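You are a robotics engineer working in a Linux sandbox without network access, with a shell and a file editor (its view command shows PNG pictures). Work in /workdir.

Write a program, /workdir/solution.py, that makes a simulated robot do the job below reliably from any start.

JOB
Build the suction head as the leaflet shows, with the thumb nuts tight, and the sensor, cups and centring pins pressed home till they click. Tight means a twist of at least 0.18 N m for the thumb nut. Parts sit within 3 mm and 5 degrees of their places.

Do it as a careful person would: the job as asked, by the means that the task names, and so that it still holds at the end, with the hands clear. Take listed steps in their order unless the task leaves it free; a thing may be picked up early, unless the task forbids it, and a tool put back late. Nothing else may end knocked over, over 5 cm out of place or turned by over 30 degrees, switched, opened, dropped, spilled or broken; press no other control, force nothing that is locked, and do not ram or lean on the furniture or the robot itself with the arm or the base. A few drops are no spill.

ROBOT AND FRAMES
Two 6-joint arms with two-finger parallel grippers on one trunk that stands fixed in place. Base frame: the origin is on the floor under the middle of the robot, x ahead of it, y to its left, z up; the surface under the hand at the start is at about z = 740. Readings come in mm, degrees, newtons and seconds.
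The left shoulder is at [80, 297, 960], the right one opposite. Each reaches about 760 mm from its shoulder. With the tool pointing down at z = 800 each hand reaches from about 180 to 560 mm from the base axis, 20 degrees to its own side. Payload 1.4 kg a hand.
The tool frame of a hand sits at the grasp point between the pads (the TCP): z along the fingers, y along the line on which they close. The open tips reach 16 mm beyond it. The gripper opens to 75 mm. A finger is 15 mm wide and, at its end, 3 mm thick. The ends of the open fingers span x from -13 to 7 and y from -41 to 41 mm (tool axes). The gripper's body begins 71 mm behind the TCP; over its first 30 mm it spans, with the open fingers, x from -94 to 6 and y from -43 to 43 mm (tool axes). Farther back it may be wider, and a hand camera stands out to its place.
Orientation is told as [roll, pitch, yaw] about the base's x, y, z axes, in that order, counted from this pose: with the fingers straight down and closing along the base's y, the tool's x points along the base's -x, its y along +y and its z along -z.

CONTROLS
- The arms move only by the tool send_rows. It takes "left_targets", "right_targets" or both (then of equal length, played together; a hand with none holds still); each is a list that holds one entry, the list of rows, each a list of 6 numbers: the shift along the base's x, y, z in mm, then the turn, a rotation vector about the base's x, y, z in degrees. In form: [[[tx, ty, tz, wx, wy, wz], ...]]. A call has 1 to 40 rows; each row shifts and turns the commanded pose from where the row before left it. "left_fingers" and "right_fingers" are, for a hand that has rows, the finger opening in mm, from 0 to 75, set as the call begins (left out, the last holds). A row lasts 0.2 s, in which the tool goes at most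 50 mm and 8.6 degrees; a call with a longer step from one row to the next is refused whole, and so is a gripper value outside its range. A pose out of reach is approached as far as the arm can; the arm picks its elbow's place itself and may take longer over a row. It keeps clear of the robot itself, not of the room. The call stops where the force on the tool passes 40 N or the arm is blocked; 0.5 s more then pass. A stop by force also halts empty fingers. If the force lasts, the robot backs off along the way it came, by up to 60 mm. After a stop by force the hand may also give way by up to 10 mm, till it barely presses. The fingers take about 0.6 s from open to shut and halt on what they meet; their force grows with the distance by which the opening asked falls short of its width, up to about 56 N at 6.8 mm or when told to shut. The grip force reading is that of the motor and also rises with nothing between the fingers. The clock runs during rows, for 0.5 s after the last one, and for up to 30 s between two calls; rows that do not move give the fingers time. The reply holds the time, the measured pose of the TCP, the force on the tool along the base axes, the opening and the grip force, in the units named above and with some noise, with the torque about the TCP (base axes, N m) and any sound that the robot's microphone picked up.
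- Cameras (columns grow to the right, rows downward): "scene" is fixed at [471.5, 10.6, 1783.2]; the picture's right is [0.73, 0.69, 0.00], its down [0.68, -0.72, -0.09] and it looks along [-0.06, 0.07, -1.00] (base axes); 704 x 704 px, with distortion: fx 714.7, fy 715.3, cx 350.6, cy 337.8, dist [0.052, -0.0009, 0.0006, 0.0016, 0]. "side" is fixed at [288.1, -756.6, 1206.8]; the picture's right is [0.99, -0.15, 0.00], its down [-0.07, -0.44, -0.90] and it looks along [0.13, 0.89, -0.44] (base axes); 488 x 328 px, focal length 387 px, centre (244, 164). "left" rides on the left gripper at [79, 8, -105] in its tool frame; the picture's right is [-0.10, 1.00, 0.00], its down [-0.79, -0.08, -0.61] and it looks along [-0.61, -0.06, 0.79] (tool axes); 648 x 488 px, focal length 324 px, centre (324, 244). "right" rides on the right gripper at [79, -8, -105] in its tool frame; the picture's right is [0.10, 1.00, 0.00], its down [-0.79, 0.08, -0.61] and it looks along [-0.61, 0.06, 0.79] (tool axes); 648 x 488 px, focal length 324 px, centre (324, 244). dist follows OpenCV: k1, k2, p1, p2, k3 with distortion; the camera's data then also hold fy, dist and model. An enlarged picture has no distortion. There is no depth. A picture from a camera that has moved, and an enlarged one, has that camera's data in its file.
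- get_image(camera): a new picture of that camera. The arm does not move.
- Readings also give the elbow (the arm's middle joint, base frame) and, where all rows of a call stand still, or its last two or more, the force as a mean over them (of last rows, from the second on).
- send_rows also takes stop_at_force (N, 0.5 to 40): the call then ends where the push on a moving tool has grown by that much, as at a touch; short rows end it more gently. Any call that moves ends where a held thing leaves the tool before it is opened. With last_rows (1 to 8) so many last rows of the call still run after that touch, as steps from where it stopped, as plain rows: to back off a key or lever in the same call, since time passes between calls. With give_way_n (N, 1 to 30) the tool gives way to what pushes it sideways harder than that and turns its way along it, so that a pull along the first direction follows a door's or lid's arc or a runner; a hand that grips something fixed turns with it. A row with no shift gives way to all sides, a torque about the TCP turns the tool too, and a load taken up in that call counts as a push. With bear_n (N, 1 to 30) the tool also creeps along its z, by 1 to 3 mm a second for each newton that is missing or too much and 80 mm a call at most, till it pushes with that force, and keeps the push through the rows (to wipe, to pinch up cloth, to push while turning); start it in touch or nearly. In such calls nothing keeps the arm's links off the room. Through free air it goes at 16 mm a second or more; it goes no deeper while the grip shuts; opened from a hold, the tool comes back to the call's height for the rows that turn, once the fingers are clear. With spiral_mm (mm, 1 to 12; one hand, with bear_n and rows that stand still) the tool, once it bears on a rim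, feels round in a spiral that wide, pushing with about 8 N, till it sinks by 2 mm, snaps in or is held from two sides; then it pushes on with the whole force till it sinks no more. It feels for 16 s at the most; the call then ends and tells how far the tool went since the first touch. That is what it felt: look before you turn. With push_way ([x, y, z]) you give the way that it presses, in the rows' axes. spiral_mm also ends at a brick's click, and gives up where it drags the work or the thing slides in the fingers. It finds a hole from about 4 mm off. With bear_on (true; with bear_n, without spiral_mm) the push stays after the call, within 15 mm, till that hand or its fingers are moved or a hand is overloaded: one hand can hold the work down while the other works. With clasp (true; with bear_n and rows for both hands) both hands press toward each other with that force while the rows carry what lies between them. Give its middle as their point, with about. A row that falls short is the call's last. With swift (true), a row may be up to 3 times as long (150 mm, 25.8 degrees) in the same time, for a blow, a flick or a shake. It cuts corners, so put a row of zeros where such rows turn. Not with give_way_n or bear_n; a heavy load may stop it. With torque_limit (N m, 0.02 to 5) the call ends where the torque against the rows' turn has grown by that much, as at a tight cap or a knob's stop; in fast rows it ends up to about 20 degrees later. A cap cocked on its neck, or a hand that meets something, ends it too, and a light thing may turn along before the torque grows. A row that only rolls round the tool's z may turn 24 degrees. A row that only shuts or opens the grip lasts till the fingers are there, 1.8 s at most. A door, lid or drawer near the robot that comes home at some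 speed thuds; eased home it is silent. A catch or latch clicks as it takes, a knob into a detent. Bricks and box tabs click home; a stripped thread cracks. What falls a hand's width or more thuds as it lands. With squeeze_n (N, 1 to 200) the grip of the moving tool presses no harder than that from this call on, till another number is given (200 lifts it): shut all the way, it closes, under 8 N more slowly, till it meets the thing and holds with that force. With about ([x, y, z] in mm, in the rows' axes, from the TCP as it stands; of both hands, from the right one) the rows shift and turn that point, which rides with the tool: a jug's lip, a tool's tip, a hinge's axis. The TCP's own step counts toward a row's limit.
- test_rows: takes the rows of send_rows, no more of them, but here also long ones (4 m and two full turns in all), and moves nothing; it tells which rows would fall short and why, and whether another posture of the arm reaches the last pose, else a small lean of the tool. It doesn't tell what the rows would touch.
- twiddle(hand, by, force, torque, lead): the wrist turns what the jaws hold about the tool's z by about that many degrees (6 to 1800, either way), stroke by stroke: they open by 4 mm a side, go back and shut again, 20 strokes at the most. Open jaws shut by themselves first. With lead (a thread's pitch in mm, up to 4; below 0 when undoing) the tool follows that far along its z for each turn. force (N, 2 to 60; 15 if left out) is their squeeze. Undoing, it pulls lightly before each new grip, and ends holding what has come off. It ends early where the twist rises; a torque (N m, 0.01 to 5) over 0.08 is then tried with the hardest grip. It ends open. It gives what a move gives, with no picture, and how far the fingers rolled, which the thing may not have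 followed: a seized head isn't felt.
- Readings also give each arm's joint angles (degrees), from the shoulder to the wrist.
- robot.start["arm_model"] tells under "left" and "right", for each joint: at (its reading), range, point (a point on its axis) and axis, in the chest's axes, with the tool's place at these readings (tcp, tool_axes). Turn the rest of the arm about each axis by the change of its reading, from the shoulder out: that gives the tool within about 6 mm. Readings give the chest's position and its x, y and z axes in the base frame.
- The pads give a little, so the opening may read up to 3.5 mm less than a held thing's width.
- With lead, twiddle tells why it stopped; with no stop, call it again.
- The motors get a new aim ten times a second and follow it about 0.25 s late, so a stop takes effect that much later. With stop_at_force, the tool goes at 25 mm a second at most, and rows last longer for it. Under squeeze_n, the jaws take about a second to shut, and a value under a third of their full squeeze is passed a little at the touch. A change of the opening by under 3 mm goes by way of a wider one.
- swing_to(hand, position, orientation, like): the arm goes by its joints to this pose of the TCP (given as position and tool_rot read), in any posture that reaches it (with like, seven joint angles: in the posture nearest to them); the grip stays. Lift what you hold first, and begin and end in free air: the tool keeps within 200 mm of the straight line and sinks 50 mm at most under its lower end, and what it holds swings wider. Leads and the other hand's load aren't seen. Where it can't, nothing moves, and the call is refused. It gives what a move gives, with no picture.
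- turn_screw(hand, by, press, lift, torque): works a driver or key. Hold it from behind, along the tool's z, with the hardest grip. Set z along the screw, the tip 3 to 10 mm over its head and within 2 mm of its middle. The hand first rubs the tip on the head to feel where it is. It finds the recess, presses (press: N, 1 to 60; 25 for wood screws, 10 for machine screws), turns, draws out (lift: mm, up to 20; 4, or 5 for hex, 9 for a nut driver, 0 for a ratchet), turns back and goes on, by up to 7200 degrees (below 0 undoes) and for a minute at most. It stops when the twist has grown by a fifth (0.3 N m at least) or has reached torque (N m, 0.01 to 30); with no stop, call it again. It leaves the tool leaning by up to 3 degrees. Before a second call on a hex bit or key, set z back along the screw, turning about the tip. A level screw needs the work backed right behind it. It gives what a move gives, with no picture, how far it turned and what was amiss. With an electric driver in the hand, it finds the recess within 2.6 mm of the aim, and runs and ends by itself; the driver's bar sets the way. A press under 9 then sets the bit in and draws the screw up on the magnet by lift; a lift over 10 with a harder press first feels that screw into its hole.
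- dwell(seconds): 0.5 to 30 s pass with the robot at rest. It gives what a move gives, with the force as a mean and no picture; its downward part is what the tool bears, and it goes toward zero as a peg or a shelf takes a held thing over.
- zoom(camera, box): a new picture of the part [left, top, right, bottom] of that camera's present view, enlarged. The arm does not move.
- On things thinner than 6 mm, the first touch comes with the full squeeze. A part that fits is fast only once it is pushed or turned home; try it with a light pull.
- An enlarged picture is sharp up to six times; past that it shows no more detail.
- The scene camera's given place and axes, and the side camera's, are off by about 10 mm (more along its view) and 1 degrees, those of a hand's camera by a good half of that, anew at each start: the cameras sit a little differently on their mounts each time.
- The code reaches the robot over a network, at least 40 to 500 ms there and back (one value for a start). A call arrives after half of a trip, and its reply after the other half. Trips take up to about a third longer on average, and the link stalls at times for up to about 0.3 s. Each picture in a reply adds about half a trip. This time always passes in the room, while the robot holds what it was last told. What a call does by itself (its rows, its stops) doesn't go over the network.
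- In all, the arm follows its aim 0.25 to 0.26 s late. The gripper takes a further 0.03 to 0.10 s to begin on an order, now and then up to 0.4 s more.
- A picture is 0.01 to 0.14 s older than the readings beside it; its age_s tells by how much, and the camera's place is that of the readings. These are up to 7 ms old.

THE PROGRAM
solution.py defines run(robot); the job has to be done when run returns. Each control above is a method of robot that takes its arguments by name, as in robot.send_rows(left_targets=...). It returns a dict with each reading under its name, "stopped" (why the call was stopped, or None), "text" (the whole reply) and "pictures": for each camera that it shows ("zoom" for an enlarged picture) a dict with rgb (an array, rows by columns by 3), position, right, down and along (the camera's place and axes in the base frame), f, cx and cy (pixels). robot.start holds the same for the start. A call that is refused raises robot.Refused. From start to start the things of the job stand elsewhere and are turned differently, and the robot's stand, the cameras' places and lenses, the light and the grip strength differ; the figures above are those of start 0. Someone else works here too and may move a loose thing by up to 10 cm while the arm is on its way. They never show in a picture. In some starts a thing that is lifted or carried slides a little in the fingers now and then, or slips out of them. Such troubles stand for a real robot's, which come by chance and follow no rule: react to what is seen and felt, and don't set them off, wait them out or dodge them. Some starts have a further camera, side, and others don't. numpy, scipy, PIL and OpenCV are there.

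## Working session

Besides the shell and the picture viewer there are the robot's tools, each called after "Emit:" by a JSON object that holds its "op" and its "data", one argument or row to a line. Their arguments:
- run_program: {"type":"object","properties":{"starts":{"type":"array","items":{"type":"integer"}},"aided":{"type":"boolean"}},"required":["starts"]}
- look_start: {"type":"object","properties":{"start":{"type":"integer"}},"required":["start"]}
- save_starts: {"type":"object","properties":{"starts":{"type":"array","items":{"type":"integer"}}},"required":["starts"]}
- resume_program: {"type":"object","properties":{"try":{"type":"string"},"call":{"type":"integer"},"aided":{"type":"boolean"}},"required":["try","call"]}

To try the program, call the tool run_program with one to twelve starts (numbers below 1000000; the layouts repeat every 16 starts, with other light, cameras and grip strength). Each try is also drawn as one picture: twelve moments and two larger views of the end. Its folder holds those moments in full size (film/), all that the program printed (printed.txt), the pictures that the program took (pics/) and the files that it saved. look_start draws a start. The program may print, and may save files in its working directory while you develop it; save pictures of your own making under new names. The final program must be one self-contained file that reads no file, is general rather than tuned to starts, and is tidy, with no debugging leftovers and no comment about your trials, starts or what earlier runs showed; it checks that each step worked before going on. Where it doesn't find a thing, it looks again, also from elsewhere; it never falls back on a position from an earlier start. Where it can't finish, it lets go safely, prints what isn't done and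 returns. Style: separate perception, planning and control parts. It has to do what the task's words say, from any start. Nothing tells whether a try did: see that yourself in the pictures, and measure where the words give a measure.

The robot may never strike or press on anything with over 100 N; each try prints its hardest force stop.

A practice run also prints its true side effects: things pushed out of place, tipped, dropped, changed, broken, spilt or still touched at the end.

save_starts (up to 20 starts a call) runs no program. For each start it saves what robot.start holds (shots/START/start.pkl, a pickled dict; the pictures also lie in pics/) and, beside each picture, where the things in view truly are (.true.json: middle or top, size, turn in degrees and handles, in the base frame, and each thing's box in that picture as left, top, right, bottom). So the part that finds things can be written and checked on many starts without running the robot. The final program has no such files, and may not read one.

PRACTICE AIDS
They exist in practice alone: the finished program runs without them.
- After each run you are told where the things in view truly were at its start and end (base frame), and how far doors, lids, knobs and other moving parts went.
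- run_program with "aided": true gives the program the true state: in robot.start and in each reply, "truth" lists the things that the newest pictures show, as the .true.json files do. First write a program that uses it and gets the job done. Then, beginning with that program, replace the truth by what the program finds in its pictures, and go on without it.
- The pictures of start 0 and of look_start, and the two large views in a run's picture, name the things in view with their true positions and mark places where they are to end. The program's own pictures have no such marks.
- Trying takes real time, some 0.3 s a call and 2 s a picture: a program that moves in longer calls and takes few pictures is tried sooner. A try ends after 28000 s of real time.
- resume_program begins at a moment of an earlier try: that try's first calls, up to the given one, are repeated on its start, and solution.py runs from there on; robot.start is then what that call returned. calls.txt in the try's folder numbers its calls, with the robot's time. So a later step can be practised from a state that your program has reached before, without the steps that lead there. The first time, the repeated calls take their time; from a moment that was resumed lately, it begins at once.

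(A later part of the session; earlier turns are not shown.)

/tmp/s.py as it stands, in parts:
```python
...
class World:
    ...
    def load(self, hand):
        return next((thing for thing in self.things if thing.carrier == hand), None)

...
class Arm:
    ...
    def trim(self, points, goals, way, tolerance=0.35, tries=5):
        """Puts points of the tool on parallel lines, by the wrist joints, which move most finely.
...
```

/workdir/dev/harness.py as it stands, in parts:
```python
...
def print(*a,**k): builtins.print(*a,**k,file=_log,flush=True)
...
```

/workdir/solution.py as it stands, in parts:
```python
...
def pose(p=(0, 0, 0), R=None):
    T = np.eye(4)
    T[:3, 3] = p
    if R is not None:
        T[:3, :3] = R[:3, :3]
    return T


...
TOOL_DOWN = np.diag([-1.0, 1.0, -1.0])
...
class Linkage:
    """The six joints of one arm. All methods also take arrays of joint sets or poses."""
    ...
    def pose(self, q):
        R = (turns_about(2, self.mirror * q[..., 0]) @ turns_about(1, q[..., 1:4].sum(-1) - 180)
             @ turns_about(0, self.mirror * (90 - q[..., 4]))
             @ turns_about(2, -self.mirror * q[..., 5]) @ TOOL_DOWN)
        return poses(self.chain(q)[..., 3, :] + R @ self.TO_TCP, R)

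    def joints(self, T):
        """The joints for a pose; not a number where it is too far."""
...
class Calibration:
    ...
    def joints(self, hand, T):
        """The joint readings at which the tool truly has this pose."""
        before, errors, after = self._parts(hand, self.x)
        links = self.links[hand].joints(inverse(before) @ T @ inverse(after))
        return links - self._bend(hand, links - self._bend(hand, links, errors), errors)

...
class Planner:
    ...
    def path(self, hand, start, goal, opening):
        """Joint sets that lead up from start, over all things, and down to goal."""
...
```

```bash
cd /workdir && python3 - <<'E'
import pickle,numpy as np,collections
np.set_printoptions(suppress=True,linewidth=200,precision=0)
for s in (16,18,19):
    d=collections.defaultdict(list)
    for n,side,lag,mv in pickle.load(open(f'runs/015_start{s}/trim.pkl','rb')): d[n,side].append((lag*side*100,mv*100))
    print(s)
    for (n,side),v in d.items():
        L=np.array([a for a,b in v]); M=np.array([b for a,b in v])
        if n[-1] in '02' and n[:-1] in('jump','ease') and n not in ('jump2',) : j=int(n[-1]); print('%-7s'%n,side,L[:,j].round(),'others sd',M.std(0).round())
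        else: print('%-7s %2d'%(n,side),'J4',L[:,3].round(),'J5',L[:,4].round(),'J6',L[:,5].round(),'J123 sd',M[:,:3].std(0).round())
E
```

```text
16
jump2    1 J4 [-28.  58.  54.  38.  14.  25.  55.  63.  29.  29.] J5 [15. 30. 29. 47. 36. -1. -5.  4.  0. -2.] J6 [14. 45. 36. 44. 53. -0.  0.  1. -1. -5.] J123 sd [ 6. 21. 60.]
jump2   -1 J4 [72. 30. -8. 44. 61.] J5 [55. 38. 21. 24. 35.] J6 [37. 27. 19. 31. 45.] J123 sd [ 9.  5. 16.]
two2     1 J4 [-7.  3. 33. -0. 31.] J5 [47. 23. 64. 24. 45.] J6 [39. 39. 58. 31. 60.] J123 sd [ 6.  7. 29.]
two2    -1 J4 [72. 73. 19. 73. 32.] J5 [28. 31. 37. 12. 19.] J6 [31. 33. 50. 31. 14.] J123 sd [7. 5. 5.]
four2    1 J4 [ 72.  86.  18. 111.  45.] J5 [54. 34. 49. 49. 36.] J6 [33. 17. 59. 33. 49.] J123 sd [ 7.  4. 20.]
four2   -1 J4 [15.  6. 72. 62. 63.] J5 [45. 36. 38. 52. 31.] J6 [51. 41. 60. 39. 33.] J123 sd [ 2.  9. 11.]
jump3    1 J4 [96. 39.  2. -0. 41.] J5 [43. 40. 22. 12. 19.] J6 [30. 28. 38. 38. 56.] J123 sd [ 8.  7. 12.]
jump3   -1 J4 [101.  63.  15.  36. -11.] J5 [50. 18. 26. 66. 45.] J6 [62. 13. 36. 23. 43.] J123 sd [10. 11. 33.]
ease3    1 J4 [74. 10. 88. 27. 41.] J5 [37. 51. 47. 38. 26.] J6 [43. 38. 51. 38. 41.] J123 sd [ 4.  9. 25.]
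ease3   -1 J4 [60. 39. 55.  7. 24.] J5 [32. 32. 56. 38. 37.] J6 [27. 62. 62. 56. 54.] J123 sd [ 7.  6. 39.]
nowait   1 J4 [-43.  29.  53.  22.  32.] J5 [22. 27. 32. 35. 28.] J6 [21. 37. 36. 26. 22.] J123 sd [ 5.  6. 41.]
nowait  -1 J4 [ 11. -10.  33.  92.  55.] J5 [20. 44. 16. 50. 13.] J6 [57. 31. 30. 44. 16.] J123 sd [11.  5. 34.]
ease4    1 J4 [37. 40. 30. 76. 14.] J5 [26. 43. 24. 52. 34.] J6 [30. 32. 26. 60. 39.] J123 sd [ 9. 10. 33.]
ease4   -1 J4 [69. 18. 70. 41. 79.] J5 [43. 39. 43. 61. 57.] J6 [30. 43. 45. 50. 42.] J123 sd [ 5. 15. 38.]
jump16   1 J4 [24. 36. 59. 60. 96.] J5 [34. 47. 32. 34. 24.] J6 [28. 48. 20. 34. 26.] J123 sd [ 6.  4. 12.]
jump16  -1 J4 [63. 31. 47. 47. 17.] J5 [44. 20. 29. 38. 40.] J6 [40. 36. 62. 53. 34.] J123 sd [ 9. 12. 19.]
jump0   1 [29. 38. 30. 16. 30.] others sd [41.  7. 22. 17. 13.  4.]
ease0   1 [25. 24. 11. 28. 23.] others sd [14.  2.  4.  4.  2.  6.]
ease2   1 [  5. -52.   6.  51. -14.] others sd [ 3.  6. 51. 27.  8.  5.]
18
jump2    1 J4 [46. 67. 37. 30. 55. 61. 44. 43. 28. 19.] J5 [ 25.  19.  40.  33.  34. -26. -27. -22. -21. -21.] J6 [ 35.  37.  41.  70.  30. -11. -11. -10.  -9.  -9.] J123 sd [ 4.  7. 44.]
jump2   -1 J4 [68. 50. 36. 76. 35.] J5 [61. 21. 24. 54. 12.] J6 [56. 42. 28. 22. 13.] J123 sd [ 7.  6. 13.]
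two2     1 J4 [ 8. 29. 39. 71. 79.] J5 [52. 27. 43. 20. 32.] J6 [33. 43. 51. 27. 48.] J123 sd [ 6.  5. 10.]
two2    -1 J4 [34. 44. 85. 56. 53.] J5 [46. 34. 14. 66. 52.] J6 [27. 37. 28. 36. 61.] J123 sd [ 5.  7. 21.]
four2    1 J4 [40. 34. 63. 81. 59.] J5 [39. 64. 16. 36. 28.] J6 [59. 51. 29. 59. 29.] J123 sd [ 5.  6. 23.]
four2   -1 J4 [ 4. 13. 58. 83. 53.] J5 [23. 19. 60. 49. 48.] J6 [39. 19. 64. 37. 53.] J123 sd [ 3.  9. 14.]
jump3    1 J4 [47. 29. 95. 38. 61.] J5 [13. 32. 39. 47. 10.] J6 [14. 27. 49. 57. 15.] J123 sd [4. 7. 9.]
jump3   -1 J4 [ 36.  60. -23.  14.  75.] J5 [53. 26. 40. 35. 38.] J6 [24. 50. 35. 43. 73.] J123 sd [ 5.  5. 17.]
ease3    1 J4 [ 57.  77.  60.  73. 100.] J5 [49. 43. 50. 27. 45.] J6 [54. 62. 46. 39. 46.] J123 sd [ 3. 11. 17.]
ease3   -1 J4 [99. 26. 28. 42. 35.] J5 [37. 72. 30. 55. 31.] J6 [37. 62. 28. 39. 39.] J123 sd [ 8.  7. 15.]
nowait   1 J4 [16. 60. 73. 43. 33.] J5 [58. 41. 26. 45. 38.] J6 [47. 25. 22. 28. 25.] J123 sd [10.  9. 23.]
nowait  -1 J4 [33.  5.  4.  0. 38.] J5 [29. 26. 46. 62. 31.] J6 [46. 34. 49. 77. 53.] J123 sd [ 8.  5. 15.]
ease4    1 J4 [ 62.  29.  68.  64. 123.] J5 [44. 34. 42. 42. 23.] J6 [41. 53. 16. 54. 22.] J123 sd [ 5.  3. 15.]
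ease4   -1 J4 [21. 26. 16. 36. -0.] J5 [48. 41. 50. 33. 41.] J6 [54. 39. 56. 51. 44.] J123 sd [ 4.  5. 15.]
jump16   1 J4 [36. 50. 71. 40. 49.] J5 [36. 39. 34. 14. 19.] J6 [24. 28. 29. 26. 31.] J123 sd [ 9.  6. 14.]
jump16  -1 J4 [ 4. 48. 24. 28. 26.] J5 [50. 49. 40. 42. 42.] J6 [41. 39. 55. 53. 41.] J123 sd [ 6. 10. 17.]
jump0   1 [23.  6. 10. 25.  7.] others sd [10.  7. 14. 16.  1.  7.]
ease0   1 [17. 15. 16. 16.  8.] others sd [18.  6. 26. 25.  1.  4.]
ease2   1 [ -2. -37. -49. -21. -85.] others sd [ 7. 12. 29. 18.  6.  7.]
19
jump2    1 J4 [33. 44. 89. 96. 17. 40. 16. 36. 29. 50.] J5 [ 41.  31.  17.  30.  10. -21. -20. -20. -23. -21.] J6 [ 44.  65.  39.  41.  32.  -9.  -6. -11.  -9.  -9.] J123 sd [ 4. 17. 45.]
jump2   -1 J4 [47. 57. 35. 34. 22.] J5 [38. 25. 36. 46. 24.] J6 [40. 25. 38. 20. 16.] J123 sd [3. 4. 7.]
two2     1 J4 [14. 39. 47. 40. 25.] J5 [22. 27. 14. 38. 28.] J6 [32. 51. 27. 56. 27.] J123 sd [3. 3. 5.]
two2    -1 J4 [48. 78. 86. 94. 49.] J5 [36. 20. 45. 28. 26.] J6 [59. 33. 25. 56. 42.] J123 sd [ 3.  8. 14.]
four2    1 J4 [44. 46. 42. 77. 41.] J5 [24. 43. 43. 21. 32.] J6 [29. 48. 45. 30. 33.] J123 sd [5. 2. 8.]
four2   -1 J4 [47. 47.  8. 23. 29.] J5 [37. 29. 50. 34. 20.] J6 [73. 30. 44. 32. 56.] J123 sd [ 4.  8. 13.]
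jump3    1 J4 [67.  2. 57. 19. 45.] J5 [46. 44. 25. 34. 24.] J6 [65. 31. 27. 42. 28.] J123 sd [ 4.  5. 16.]
jump3   -1 J4 [  1.  32.  59.  39. -29.] J5 [38. 30. 41.  8. 25.] J6 [30. 54. 59. 29. 38.] J123 sd [ 6.  8. 18.]
ease3    1 J4 [ 7. 16. 56. 38. 38.] J5 [21. 57. 28. 35. 52.] J6 [40. 63. 39. 28. 57.] J123 sd [ 5. 11. 23.]
ease3   -1 J4 [36. 46. -2. 41. 33.] J5 [52. 39. 35. 40. 24.] J6 [70. 58. 41. 54. 78.] J123 sd [7. 5. 9.]
nowait   1 J4 [47. 60. 80. 35. 36.] J5 [28. 23. 30. 49. 35.] J6 [16. 30. 33. 42. 48.] J123 sd [ 5.  5. 14.]
nowait  -1 J4 [  0.  28. -10.  45.  66.] J5 [27. 48.  1.  4. 21.] J6 [40. 52. 27. 20. 23.] J123 sd [ 9. 10. 13.]
ease4    1 J4 [79. 88. 33. 38. 44.] J5 [36. 12. 29. 47. 21.] J6 [59. 29. 26. 20. 35.] J123 sd [3. 2. 5.]
ease4   -1 J4 [ 79. -25.  23.  32.   6.] J5 [48. 38. 41. 47. 39.] J6 [55. 36. 61. 58. 38.] J123 sd [ 3.  9. 18.]
jump16   1 J4 [55. 27. 38. 38. 43.] J5 [16. 13. 14. 22. 41.] J6 [19. 22. 14. 16. 36.] J123 sd [ 7.  8. 23.]
jump16  -1 J4 [ 53.  52.  49.  -1. -14.] J5 [28. 38. 20. 41. 36.] J6 [45. 34. 22. 44. 50.] J123 sd [ 4. 11. 26.]
jump0   1 [18. 17. 24. 27. 17.] others sd [20.  8. 15.  9.  7. 13.]
ease0   1 [12. 11. 16. 20. 12.] others sd [20.  6. 12.  6.  1.  3.]
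ease2   1 [-74. -53. -79. -47. -65.] others sd [ 3.  3. 14. 13.  5.  5.]
```

```bash
cd /workdir && cat > /tmp/a.py <<'E'
import pickle,numpy as np,sys
sys.path.insert(0,'/workdir')
exec(open('/workdir/solution.py').read().split('# ---------------- development')[0])
np.set_printoptions(suppress=True,linewidth=220,precision=0)
L=Linkage('right')
for s in (16,19):
    log=pickle.load(open(f'runs/015_start{s}/log.pkl','rb')); out=pickle.load(open(f'runs/015_start{s}/trim.pkl','rb'))
    Q=[]
    for e in log[-len(out):]:
        r=e['r']; R=Rotation.from_euler('xyz',r['right_tool_rot'],degrees=True).as_matrix()
        Q.append(L.joints(pose(r['right_position'],R@TOOL_DOWN)))
    Q=np.array(Q)[:80]; lag=np.array([o[2] for o in out])[:80]; side=np.array([o[1] for o in out])[:80]
    A=Q+lag
    for j in (4,5,3):
        k=np.flatnonzero(side>0); k=k[np.argsort(A[k,j])]; m=A[k,j].min()
        print(s,j,'aim',((A[k,j]-m)*100).round().astype(int).tolist()); print(s,j,'  q',((Q[k,j]-m)*100).round().astype(int).tolist())
    c=np.corrcoef((lag*1).T[:, side>0]); print((c*100).round())
    print('autocorr',[np.corrcoef(((lag[:,j]-.4*side))[1:],((lag[:,j]-.4*side))[:-1])[0,1].round(2) for j in (3,4,5)])
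E
python3 /tmp/a.py
```

```text
16 4 aim [0, 0, 4, 8, 9, 11, 12, 16, 19, 19, 21, 23, 24, 24, 24, 28, 29, 29, 30, 33, 35, 37, 41, 45, 46, 47, 51, 53, 59, 59, 60, 61, 62, 63, 64, 65, 67, 68, 73, 77]
16 4   q [-43, -47, -24, -15, -19, -12, -25, -34, -15, -18, -26, -11, 9, -11, -14, 7, -16, -13, 3, 10, -19, -9, 5, 10, -2, -3, 19, -11, 33, 29, 36, 42, 50, 23, 12, 19, 43, 36, 47, 43]
16 5 aim [0, 1, 3, 6, 6, 8, 10, 10, 12, 16, 17, 17, 20, 21, 22, 24, 25, 27, 29, 32, 33, 34, 38, 38, 41, 43, 45, 46, 46, 47, 48, 50, 53, 54, 73, 73, 77, 77, 78, 78]
16 5   q [-26, -36, -35, -16, -45, -31, -24, -23, -37, -5, -15, -9, -36, -22, -16, -6, -35, -15, -3, -4, -15, 20, 0, -1, 13, -2, 7, 24, 29, 11, 10, 22, 23, 22, 14, 16, 51, 25, 18, 34]
16 3 aim [0, 0, 2, 3, 9, 11, 11, 18, 20, 20, 21, 23, 27, 29, 29, 32, 34, 34, 37, 38, 43, 43, 46, 46, 47, 49, 50, 55, 56, 59, 60, 63, 69, 70, 71, 74, 74, 74, 75, 75]
16 3   q [-33, -58, -31, -27, -13, -25, -20, 18, 6, -17, -19, -63, -45, -59, 29, 2, 32, -20, -74, 81, -17, -16, -28, 7, 33, 8, 40, 30, 63, 41, 15, 26, 42, -25, -24, -2, 21, 102, 34, 72]
[[100. -42. -36.  32.  30.  22.]
 [-42. 100. -10.  10.   5.  13.]
 [-36. -10. 100. -62. -29.   3.]
 [ 32.  10. -62. 100.  37.   8.]
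 [ 30.   5. -29.  37. 100.  45.]
 [ 22.  13.   3.   8.  45. 100.]]
autocorr [np.float64(0.04), np.float64(0.09), np.float64(0.0)]
19 4 aim [0, 0, 4, 8, 9, 11, 12, 16, 19, 19, 21, 23, 24, 24, 24, 28, 29, 29, 30, 33, 35, 37, 41, 45, 46, 47, 51, 53, 59, 59, 60, 61, 62, 63, 64, 65, 67, 68, 73, 77]
19 4   q [-46, -28, -31, -21, -7, -16, 2, -6, -2, -1, 8, 7, -18, -20, -11, 3, 1, 17, 7, 5, 11, 7, 9, 22, 3, -10, 20, 38, 7, 28, 22, 37, 28, 19, 17, 44, 26, 54, 37, 28]
19 5 aim [0, 1, 3, 6, 6, 8, 10, 10, 12, 16, 17, 17, 20, 21, 22, 24, 25, 27, 29, 32, 33, 34, 38, 38, 41, 43, 45, 46, 46, 47, 48, 50, 53, 54, 73, 73, 77, 77, 78, 78]
19 5   q [-42, -26, -61, -41, -32, -27, -6, -20, -22, 2, -39, -18, -8, -19, -10, -41, -2, -30, 1, -7, 11, -10, 10, -12, 22, -22, 14, 30, -2, 13, 6, 19, -6, 25, 29, 46, 51, 45, 58, 37]
19 3 aim [0, 0, 2, 3, 9, 11, 11, 18, 20, 20, 21, 23, 27, 29, 29, 32, 34, 34, 37, 38, 43, 43, 46, 46, 47, 49, 50, 55, 56, 59, 60, 63, 69, 70, 71, 74, 74, 74, 75, 75]
19 3   q [-47, -44, -35, -57, -26, -16, -14, -22, 4, -75, -24, -23, -16, -28, 10, -1, -23, -54, -40, -9, 5, 5, 39, 45, 4, -40, 34, 0, 42, 17, 18, -16, 30, 4, 29, 35, -6, 41, 37, 36]
[[100.  68.  12.   4.  32.  43.]
 [ 68. 100. -17.  23.  -5.  19.]
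 [ 12. -17. 100. -24.  14.  36.]
 [  4.  23. -24. 100. -19.   5.]
 [ 32.  -5.  14. -19. 100.  58.]
 [ 43.  19.  36.   5.  58. 100.]]
autocorr [np.float64(0.09), np.float64(0.24), np.float64(0.15)]
```

```bash
cd /workdir && grep -n heard runs/014_start19/log.txt runs/01[0-3]*/printed.txt | cut -c1-200 | head -20; cat runs/014_start19/printed.txt | cut -c1-300 | tail -5; python3 - <<'E'
import pickle,numpy as np
np.set_printoptions(suppress=True,linewidth=220,precision=1)
log=pickle.load(open('/workdir/runs/014_start19/log.pkl','rb'))
for e in log[-5:]:
    r=e['r']; print(e['n'],np.array(e['kw']['left_targets'][0]).sum(0),len(e['kw']['left_targets'][0]),r['left_position'],r['left_tool_rot'],r['left_wrist_force'],r['left_ft_torque'],r['left_joint angles'],r.get('heard'),r['left_opening'])
E
cat dev/e9.py | head -40
```

```text
SEATED vacuum block 0.5  71.7
EXC Trouble('stopped in row 4 (left hand): the arm was blocked; the commanded pose is now the measured one')
cpu 33 calls 81
77 [ -3.6   5.  -14.5   1.8   1.4   0.1] 5 [428.0, -121.6, 848.8] [1.7, -45.7, -46.8] [-1.3, 1.8, 1.0] [0.04, 0.07, -0.04] [49.8, 40.8, 0.0, 89.2, 4.4, 93.8, 2.1] None 10.5
78 [-1.2 -0.9 -6.6  0.  -1.4 -0.3] 5 [428.6, -121.7, 841.0] [2.6, -46.4, -47.4] [1.4, -1.0, 0.7] [-0.01, 0.09, 0.02] [50.0, 41.4, 0.0, 90.6, 1.7, 94.5, 1.8] None 10.5
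79 [  2.    2.1 -15.   -0.7   0.8   0.5] 5 [429.7, -120.5, 828.9] [2.3, -46.5, -47.1] [-0.7, 0.9, 2.5] [0.12, 0.06, 0.0] [49.8, 42.7, 0.0, 91.6, -0.7, 94.3, 1.9] None 10.5
80 [-43.   46.5 -64.9  12.3  10.   -0.9] 5 [426.4, -120.1, 825.5] [2.3, -45.9, -47.5] [1.0, -0.6, 11.2] [0.01, 0.03, 0.0] [50.0, 42.8, 0.0, 91.7, -0.3, 94.1, 1.7] None 10.5
81 [-34.1  39.7 -39.2   8.6   7.5  -0.6] 4 [428.8, -121.7, 828.8] [2.5, -46.9, -47.7] [1.4, 0.4, 1.3] [0.06, -0.01, 0.01] [49.9, 42.6, 0.0, 92.0, -1.4, 94.2, 1.5] None 10.5
def run(robot):
    s=int(os.getcwd().split('start')[-1]); R,TT,W,A=setup(robot); r,l=A['right'],A['left']; rng=np.random.default_rng(s)
    on=lambda xy,z: (lambda: W.calibration.frame()@pose([*xy,z]))
    def watch(p):
        q=W.calibration.joints('right',aimed(p+[0,-135,45],90,30)); assert r.links.slack(q)>0,q
        r.follow(jline(r,W.calibration.joints('right',aimed(p+[0,-175,95],90,30)))); r.follow(jline(r,q)); r.eye.look(); print('watch',r.eye.learn_from_frame())
    def both(th,tag,obs=True,z=8):
        for a in (l,r)[:1+obs]: a.eye.look(apply(W.pose(th),[0,0,z]),100 if th.kind is RAIL else 40 if a is l else 30); note(a.eye,[th],tag)
    def trials(th,seat,n,yaw,deep,obs=True,sp=5,bear=10):
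        for k in range(n):
            hover(W,l,th,seat,12,yaw) if k==0 else None
            if k==0 and obs: watch(seat()[:3,3])
            T=shifted(l.tool,12*Z-off(W,th,seat)) if k==0 else T
            W.calibration.frame_disturbed(1,.5); both(th,'hover%d'%k,obs and k<2); print('frame',l.eye.learn_from_frame(),W.calibration.x[6:9]); inhand(W,l,th)
            d=np.r_[rng.normal(0,.8,2),1.5]; l.follow(l.line(shifted(l.tool,d-off(W,th,seat))),pace=6,rest=1); o=off(W,th,seat); t=W.body.readings['time_s']
            x=press(W,l,th,seat,bear_n=bear,spiral_mm=sp); o2=off(W,th,seat); dt=W.body.readings['time_s']-t
            print('TRIAL',k,o,o2,round(dt,1),x['stopped']); both(th,'pressed%d'%k,obs)
            if deep and o2[2]<-6 and o2[2]>-25:
                t=W.body.readings['time_s']; x=press(W,l,th,seat,bear_n=bear,spiral_mm=3); print('TRIAL+',off(W,th,seat),round(W.body.readings['time_s']-t,1),x['stopped'])
            l.relax(); l.follow(l.line(shifted(l.tool,(14-off(W,th,seat)[2])*Z)),pace=10,rest=1); print('up',off(W,th,seat),l.opening)
            G=[shifted(seat(),14*Z)@pose(R=turn(a*Z))@inverse(th.local) for a in (range(360) if th.kind.is_round else (0,180))]
            settle(l,min(G,key=lambda G:np.linalg.norm(turn_vector(G@inverse(T)))),2)
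    def job():
        park(l); calibrate(W,r); park(r); calibrate(W,l)
        if s==16:
            th=add(W,SLEEVE,near('spacer sleeve',475,250)); pick(W,l,th,33,4,azim(l,th.local[:3,3]),0,40,110); seat=on((100,55),STUD_TOP); trials(th,seat,8,azim(l,seat()[:3,3]),1)
        if s==32:
            th=add(W,RAIL,near('cup rail',252,70)); pick(W,l,th,9,8,-82,0,50,120); trials(th,on((0,55),STUD_TOP),8,-100,1,False)
        if s==48:
            th=add(W,NUT,near('thumb nut',416,445)); pick(W,l,th,11,11,azim(l,th.local[:3,3]),0,45,150); seat=on((100,55),STUD_TOP); trials(th,seat,8,azim(l,seat()[:3,3]),0)
        if s==64:
            th=Thing(PIN,pose([400,296,752]),spread_of([4,4,2],[1,1,2])); W.things.append(th); pick(W,l,th,80,0,azim(l,th.local[:3,3]),20,35,120); seat=on((102.5,0),SOCKET_TOP); trials(th,seat,8,azim(l,seat()[:3,3]),0,bear=8)
    guarded(job,R)
```

```bash
cd /workdir && cat mont.py; ls runs/014_start19/film; python3 -c "
import cv2,numpy as np
a=[cv2.resize(cv2.imread('runs/014_start19/'+f),(486,366)) for f in ('o0057hand.jpg','o0068seat.jpg','o0071seat.jpg')]
cv2.imwrite('/tmp/m.png',np.hstack(a))"
```

```text
import sys, cv2, numpy as np
def montage(files, out, cols=2, size=None, label=True):
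    ims=[cv2.imread(f) if isinstance(f,str) else f for f in files]
    if size: ims=[cv2.resize(im,(size,int(size*im.shape[0]/im.shape[1])),interpolation=cv2.INTER_AREA) for im in ims]
    H=max(i.shape[0] for i in ims); W=max(i.shape[1] for i in ims)
    rows=(len(ims)+cols-1)//cols
    M=np.zeros((rows*H,cols*W,3),np.uint8)
    for k,im in enumerate(ims):
        im=im.copy()
        if label and isinstance(files[k],str): cv2.putText(im,files[k].split('/')[-1][:-4],(3,14),0,0.5,(0,255,255),1)
        M[k//cols*H:k//cols*H+im.shape[0],k%cols*W:k%cols*W+im.shape[1]]=im
    cv2.imwrite(out,M)
if __name__=='__main__':
    montage(sys.argv[4:],sys.argv[1],int(sys.argv[2]),int(sys.argv[3]) or None)
00_0s.png
01_27s.png
02_35s.png
03_49s.png
04_60s.png
05_70s.png
06_77s.png
07_91s.png
08_105s.png
09_120s.png
10_127s.png
11_139s.png
```

View /tmp/m.png

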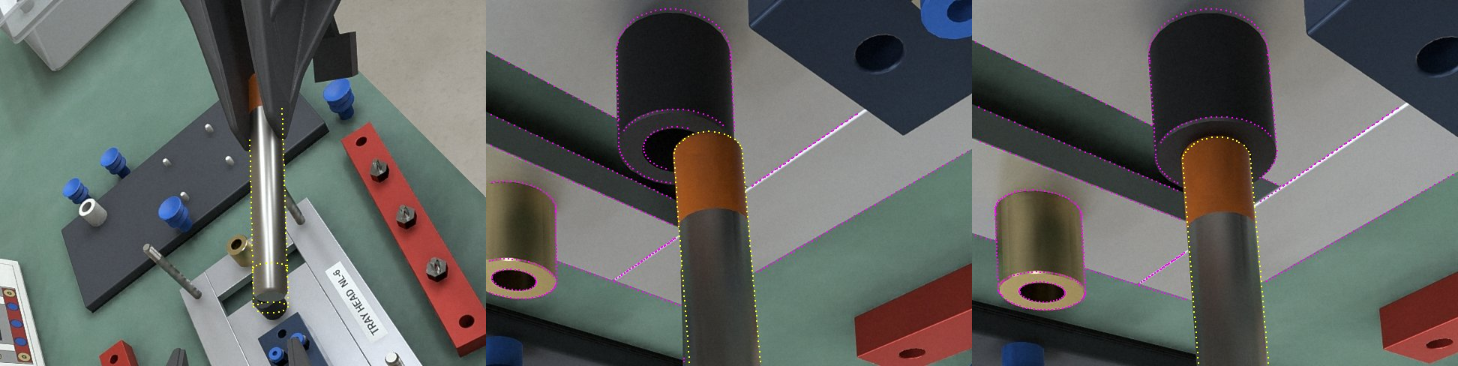

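```bash
cd /workdir && grep -h 'find ' runs/014_start1*/log.txt | cut -c1-200; python3 -c "
import cv2,numpy as np
a=[cv2.resize(cv2.imread(f),(486,366)) for f in ('runs/014_start19/o0049find.jpg','runs/014_start18/o0021find.jpg')]
cv2.imwrite('/tmp/m.png',np.hstack(a))"; cat dev/off.py; ls runs/014_start19/pics | head
```

```text
  find sensor 0.77 205 [(0.58, 1), (0.59, 0), (0.48, 8), (0.35, 169), (0.27, 55), (0.26, 55), (0.25, 124)] was 0 off [ 1.3 -3.1  2.5]
  find vacuum block 0.76 453 [(0.88, 1), (0.87, 1), (0.88, 1), (0.88, 1), (0.87, 1), (0.9, 1), (0.81, 1)] was 0 off [-0.3 -5.7  0.5]
  find spacer sleeve 0.89 284 [(1.02, 0), (1.01, 0), (0.16, 38), (1.01, 0), (0.32, 14), (-0.03, 47), (0.17, 143)] was 0 off [ 1.6 -0.3  0. ]
  find spacer sleeve 0.88 281 [(0.89, 0), (0.89, 0), (0.92, 0), (0.69, 5), (0.64, 7), (0.9, 0), (0.07, 52)] was 0 off [-0.6  0.9 -1.3]
  find cup rail 0.86 219 [(0.78, 0), (0.78, 0), (0.78, 0), (0.77, 0), (0.78, 0), (0.29, 6), (0.57, 1)] was 2 off [ 1.4 -0.7  1.5]
  find vacuum block 0.84 440 [(0.85, 16), (0.88, 16), (0.85, 16), (0.16, 159), (0.85, 16), (0.09, 157), (0.85, 17)] was 16 off [3.5 1.3 0.2]
  find sensor 0.45 184 [(-0.4, 1), (-0.39, 1), (0.37, 179), (-0.57, 1), (-0.38, 1), (0.2, 70), (0.16, 154)] was 0 off [ 2.2 -4.4  3.2]
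"""offline helpers"""
import sys, glob, pickle, json, cv2, numpy as np
sys.path.insert(0,'/workdir'); sys.path.insert(0,'/workdir/dev')
from mont import montage
def load(run):
    """log entries with pictures; rgb attached lazily via e['file']"""
    L=pickle.load(open(f'/workdir/runs/{run}/log.pkl','rb'))
    files=sorted(f for f in glob.glob(f'/workdir/runs/{run}/pics/*.png') if not f.split('/')[-1].startswith('000_'))
    P=[e for e in L if e['pics']]
    assert len(P)==len(files),(len(P),len(files))
    for e,f in zip(P,files):
        e['file']=f; e['cam']=e['kw']['camera']; e['pic']=list(e['pics'].values())[0]
    return L,P
def rgb(e): return cv2.imread(e['file'])[:,:,::-1].copy()
def src(*names):
    ns={}
    for f in sorted(glob.glob('/workdir/src/*.py')):
        if not names or any(f.split('/')[-1].startswith(n) for n in names): exec(compile(open(f).read(),f,'exec'),ns)
    return ns
def draw(G,view,things,T,screens=(),img=None,col=(0,255,255),s=1):
    if img is None: img=cv2.resize(view.rgb[:,:,::-1],None,fx=s,fy=s,interpolation=cv2.INTER_CUBIC).copy()
    for k,(shape,at) in enumerate(things):
        others=[(sh,T@a) for j,(sh,a) in enumerate(things) if j!=k]
        _,px,_=G['visible_edges'](view,shape,T@at,others+list(screens),4)
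        for u,v in px: img[int(round((v+.5)*s-.5)),int(round((u+.5)*s-.5))]=col
    return img
000_left.json
000_left.png
000_right.json
000_right.png
000_scene.json
000_scene.png
000_side.json
000_side.png
006_zoom.json
006_zoom.png
```

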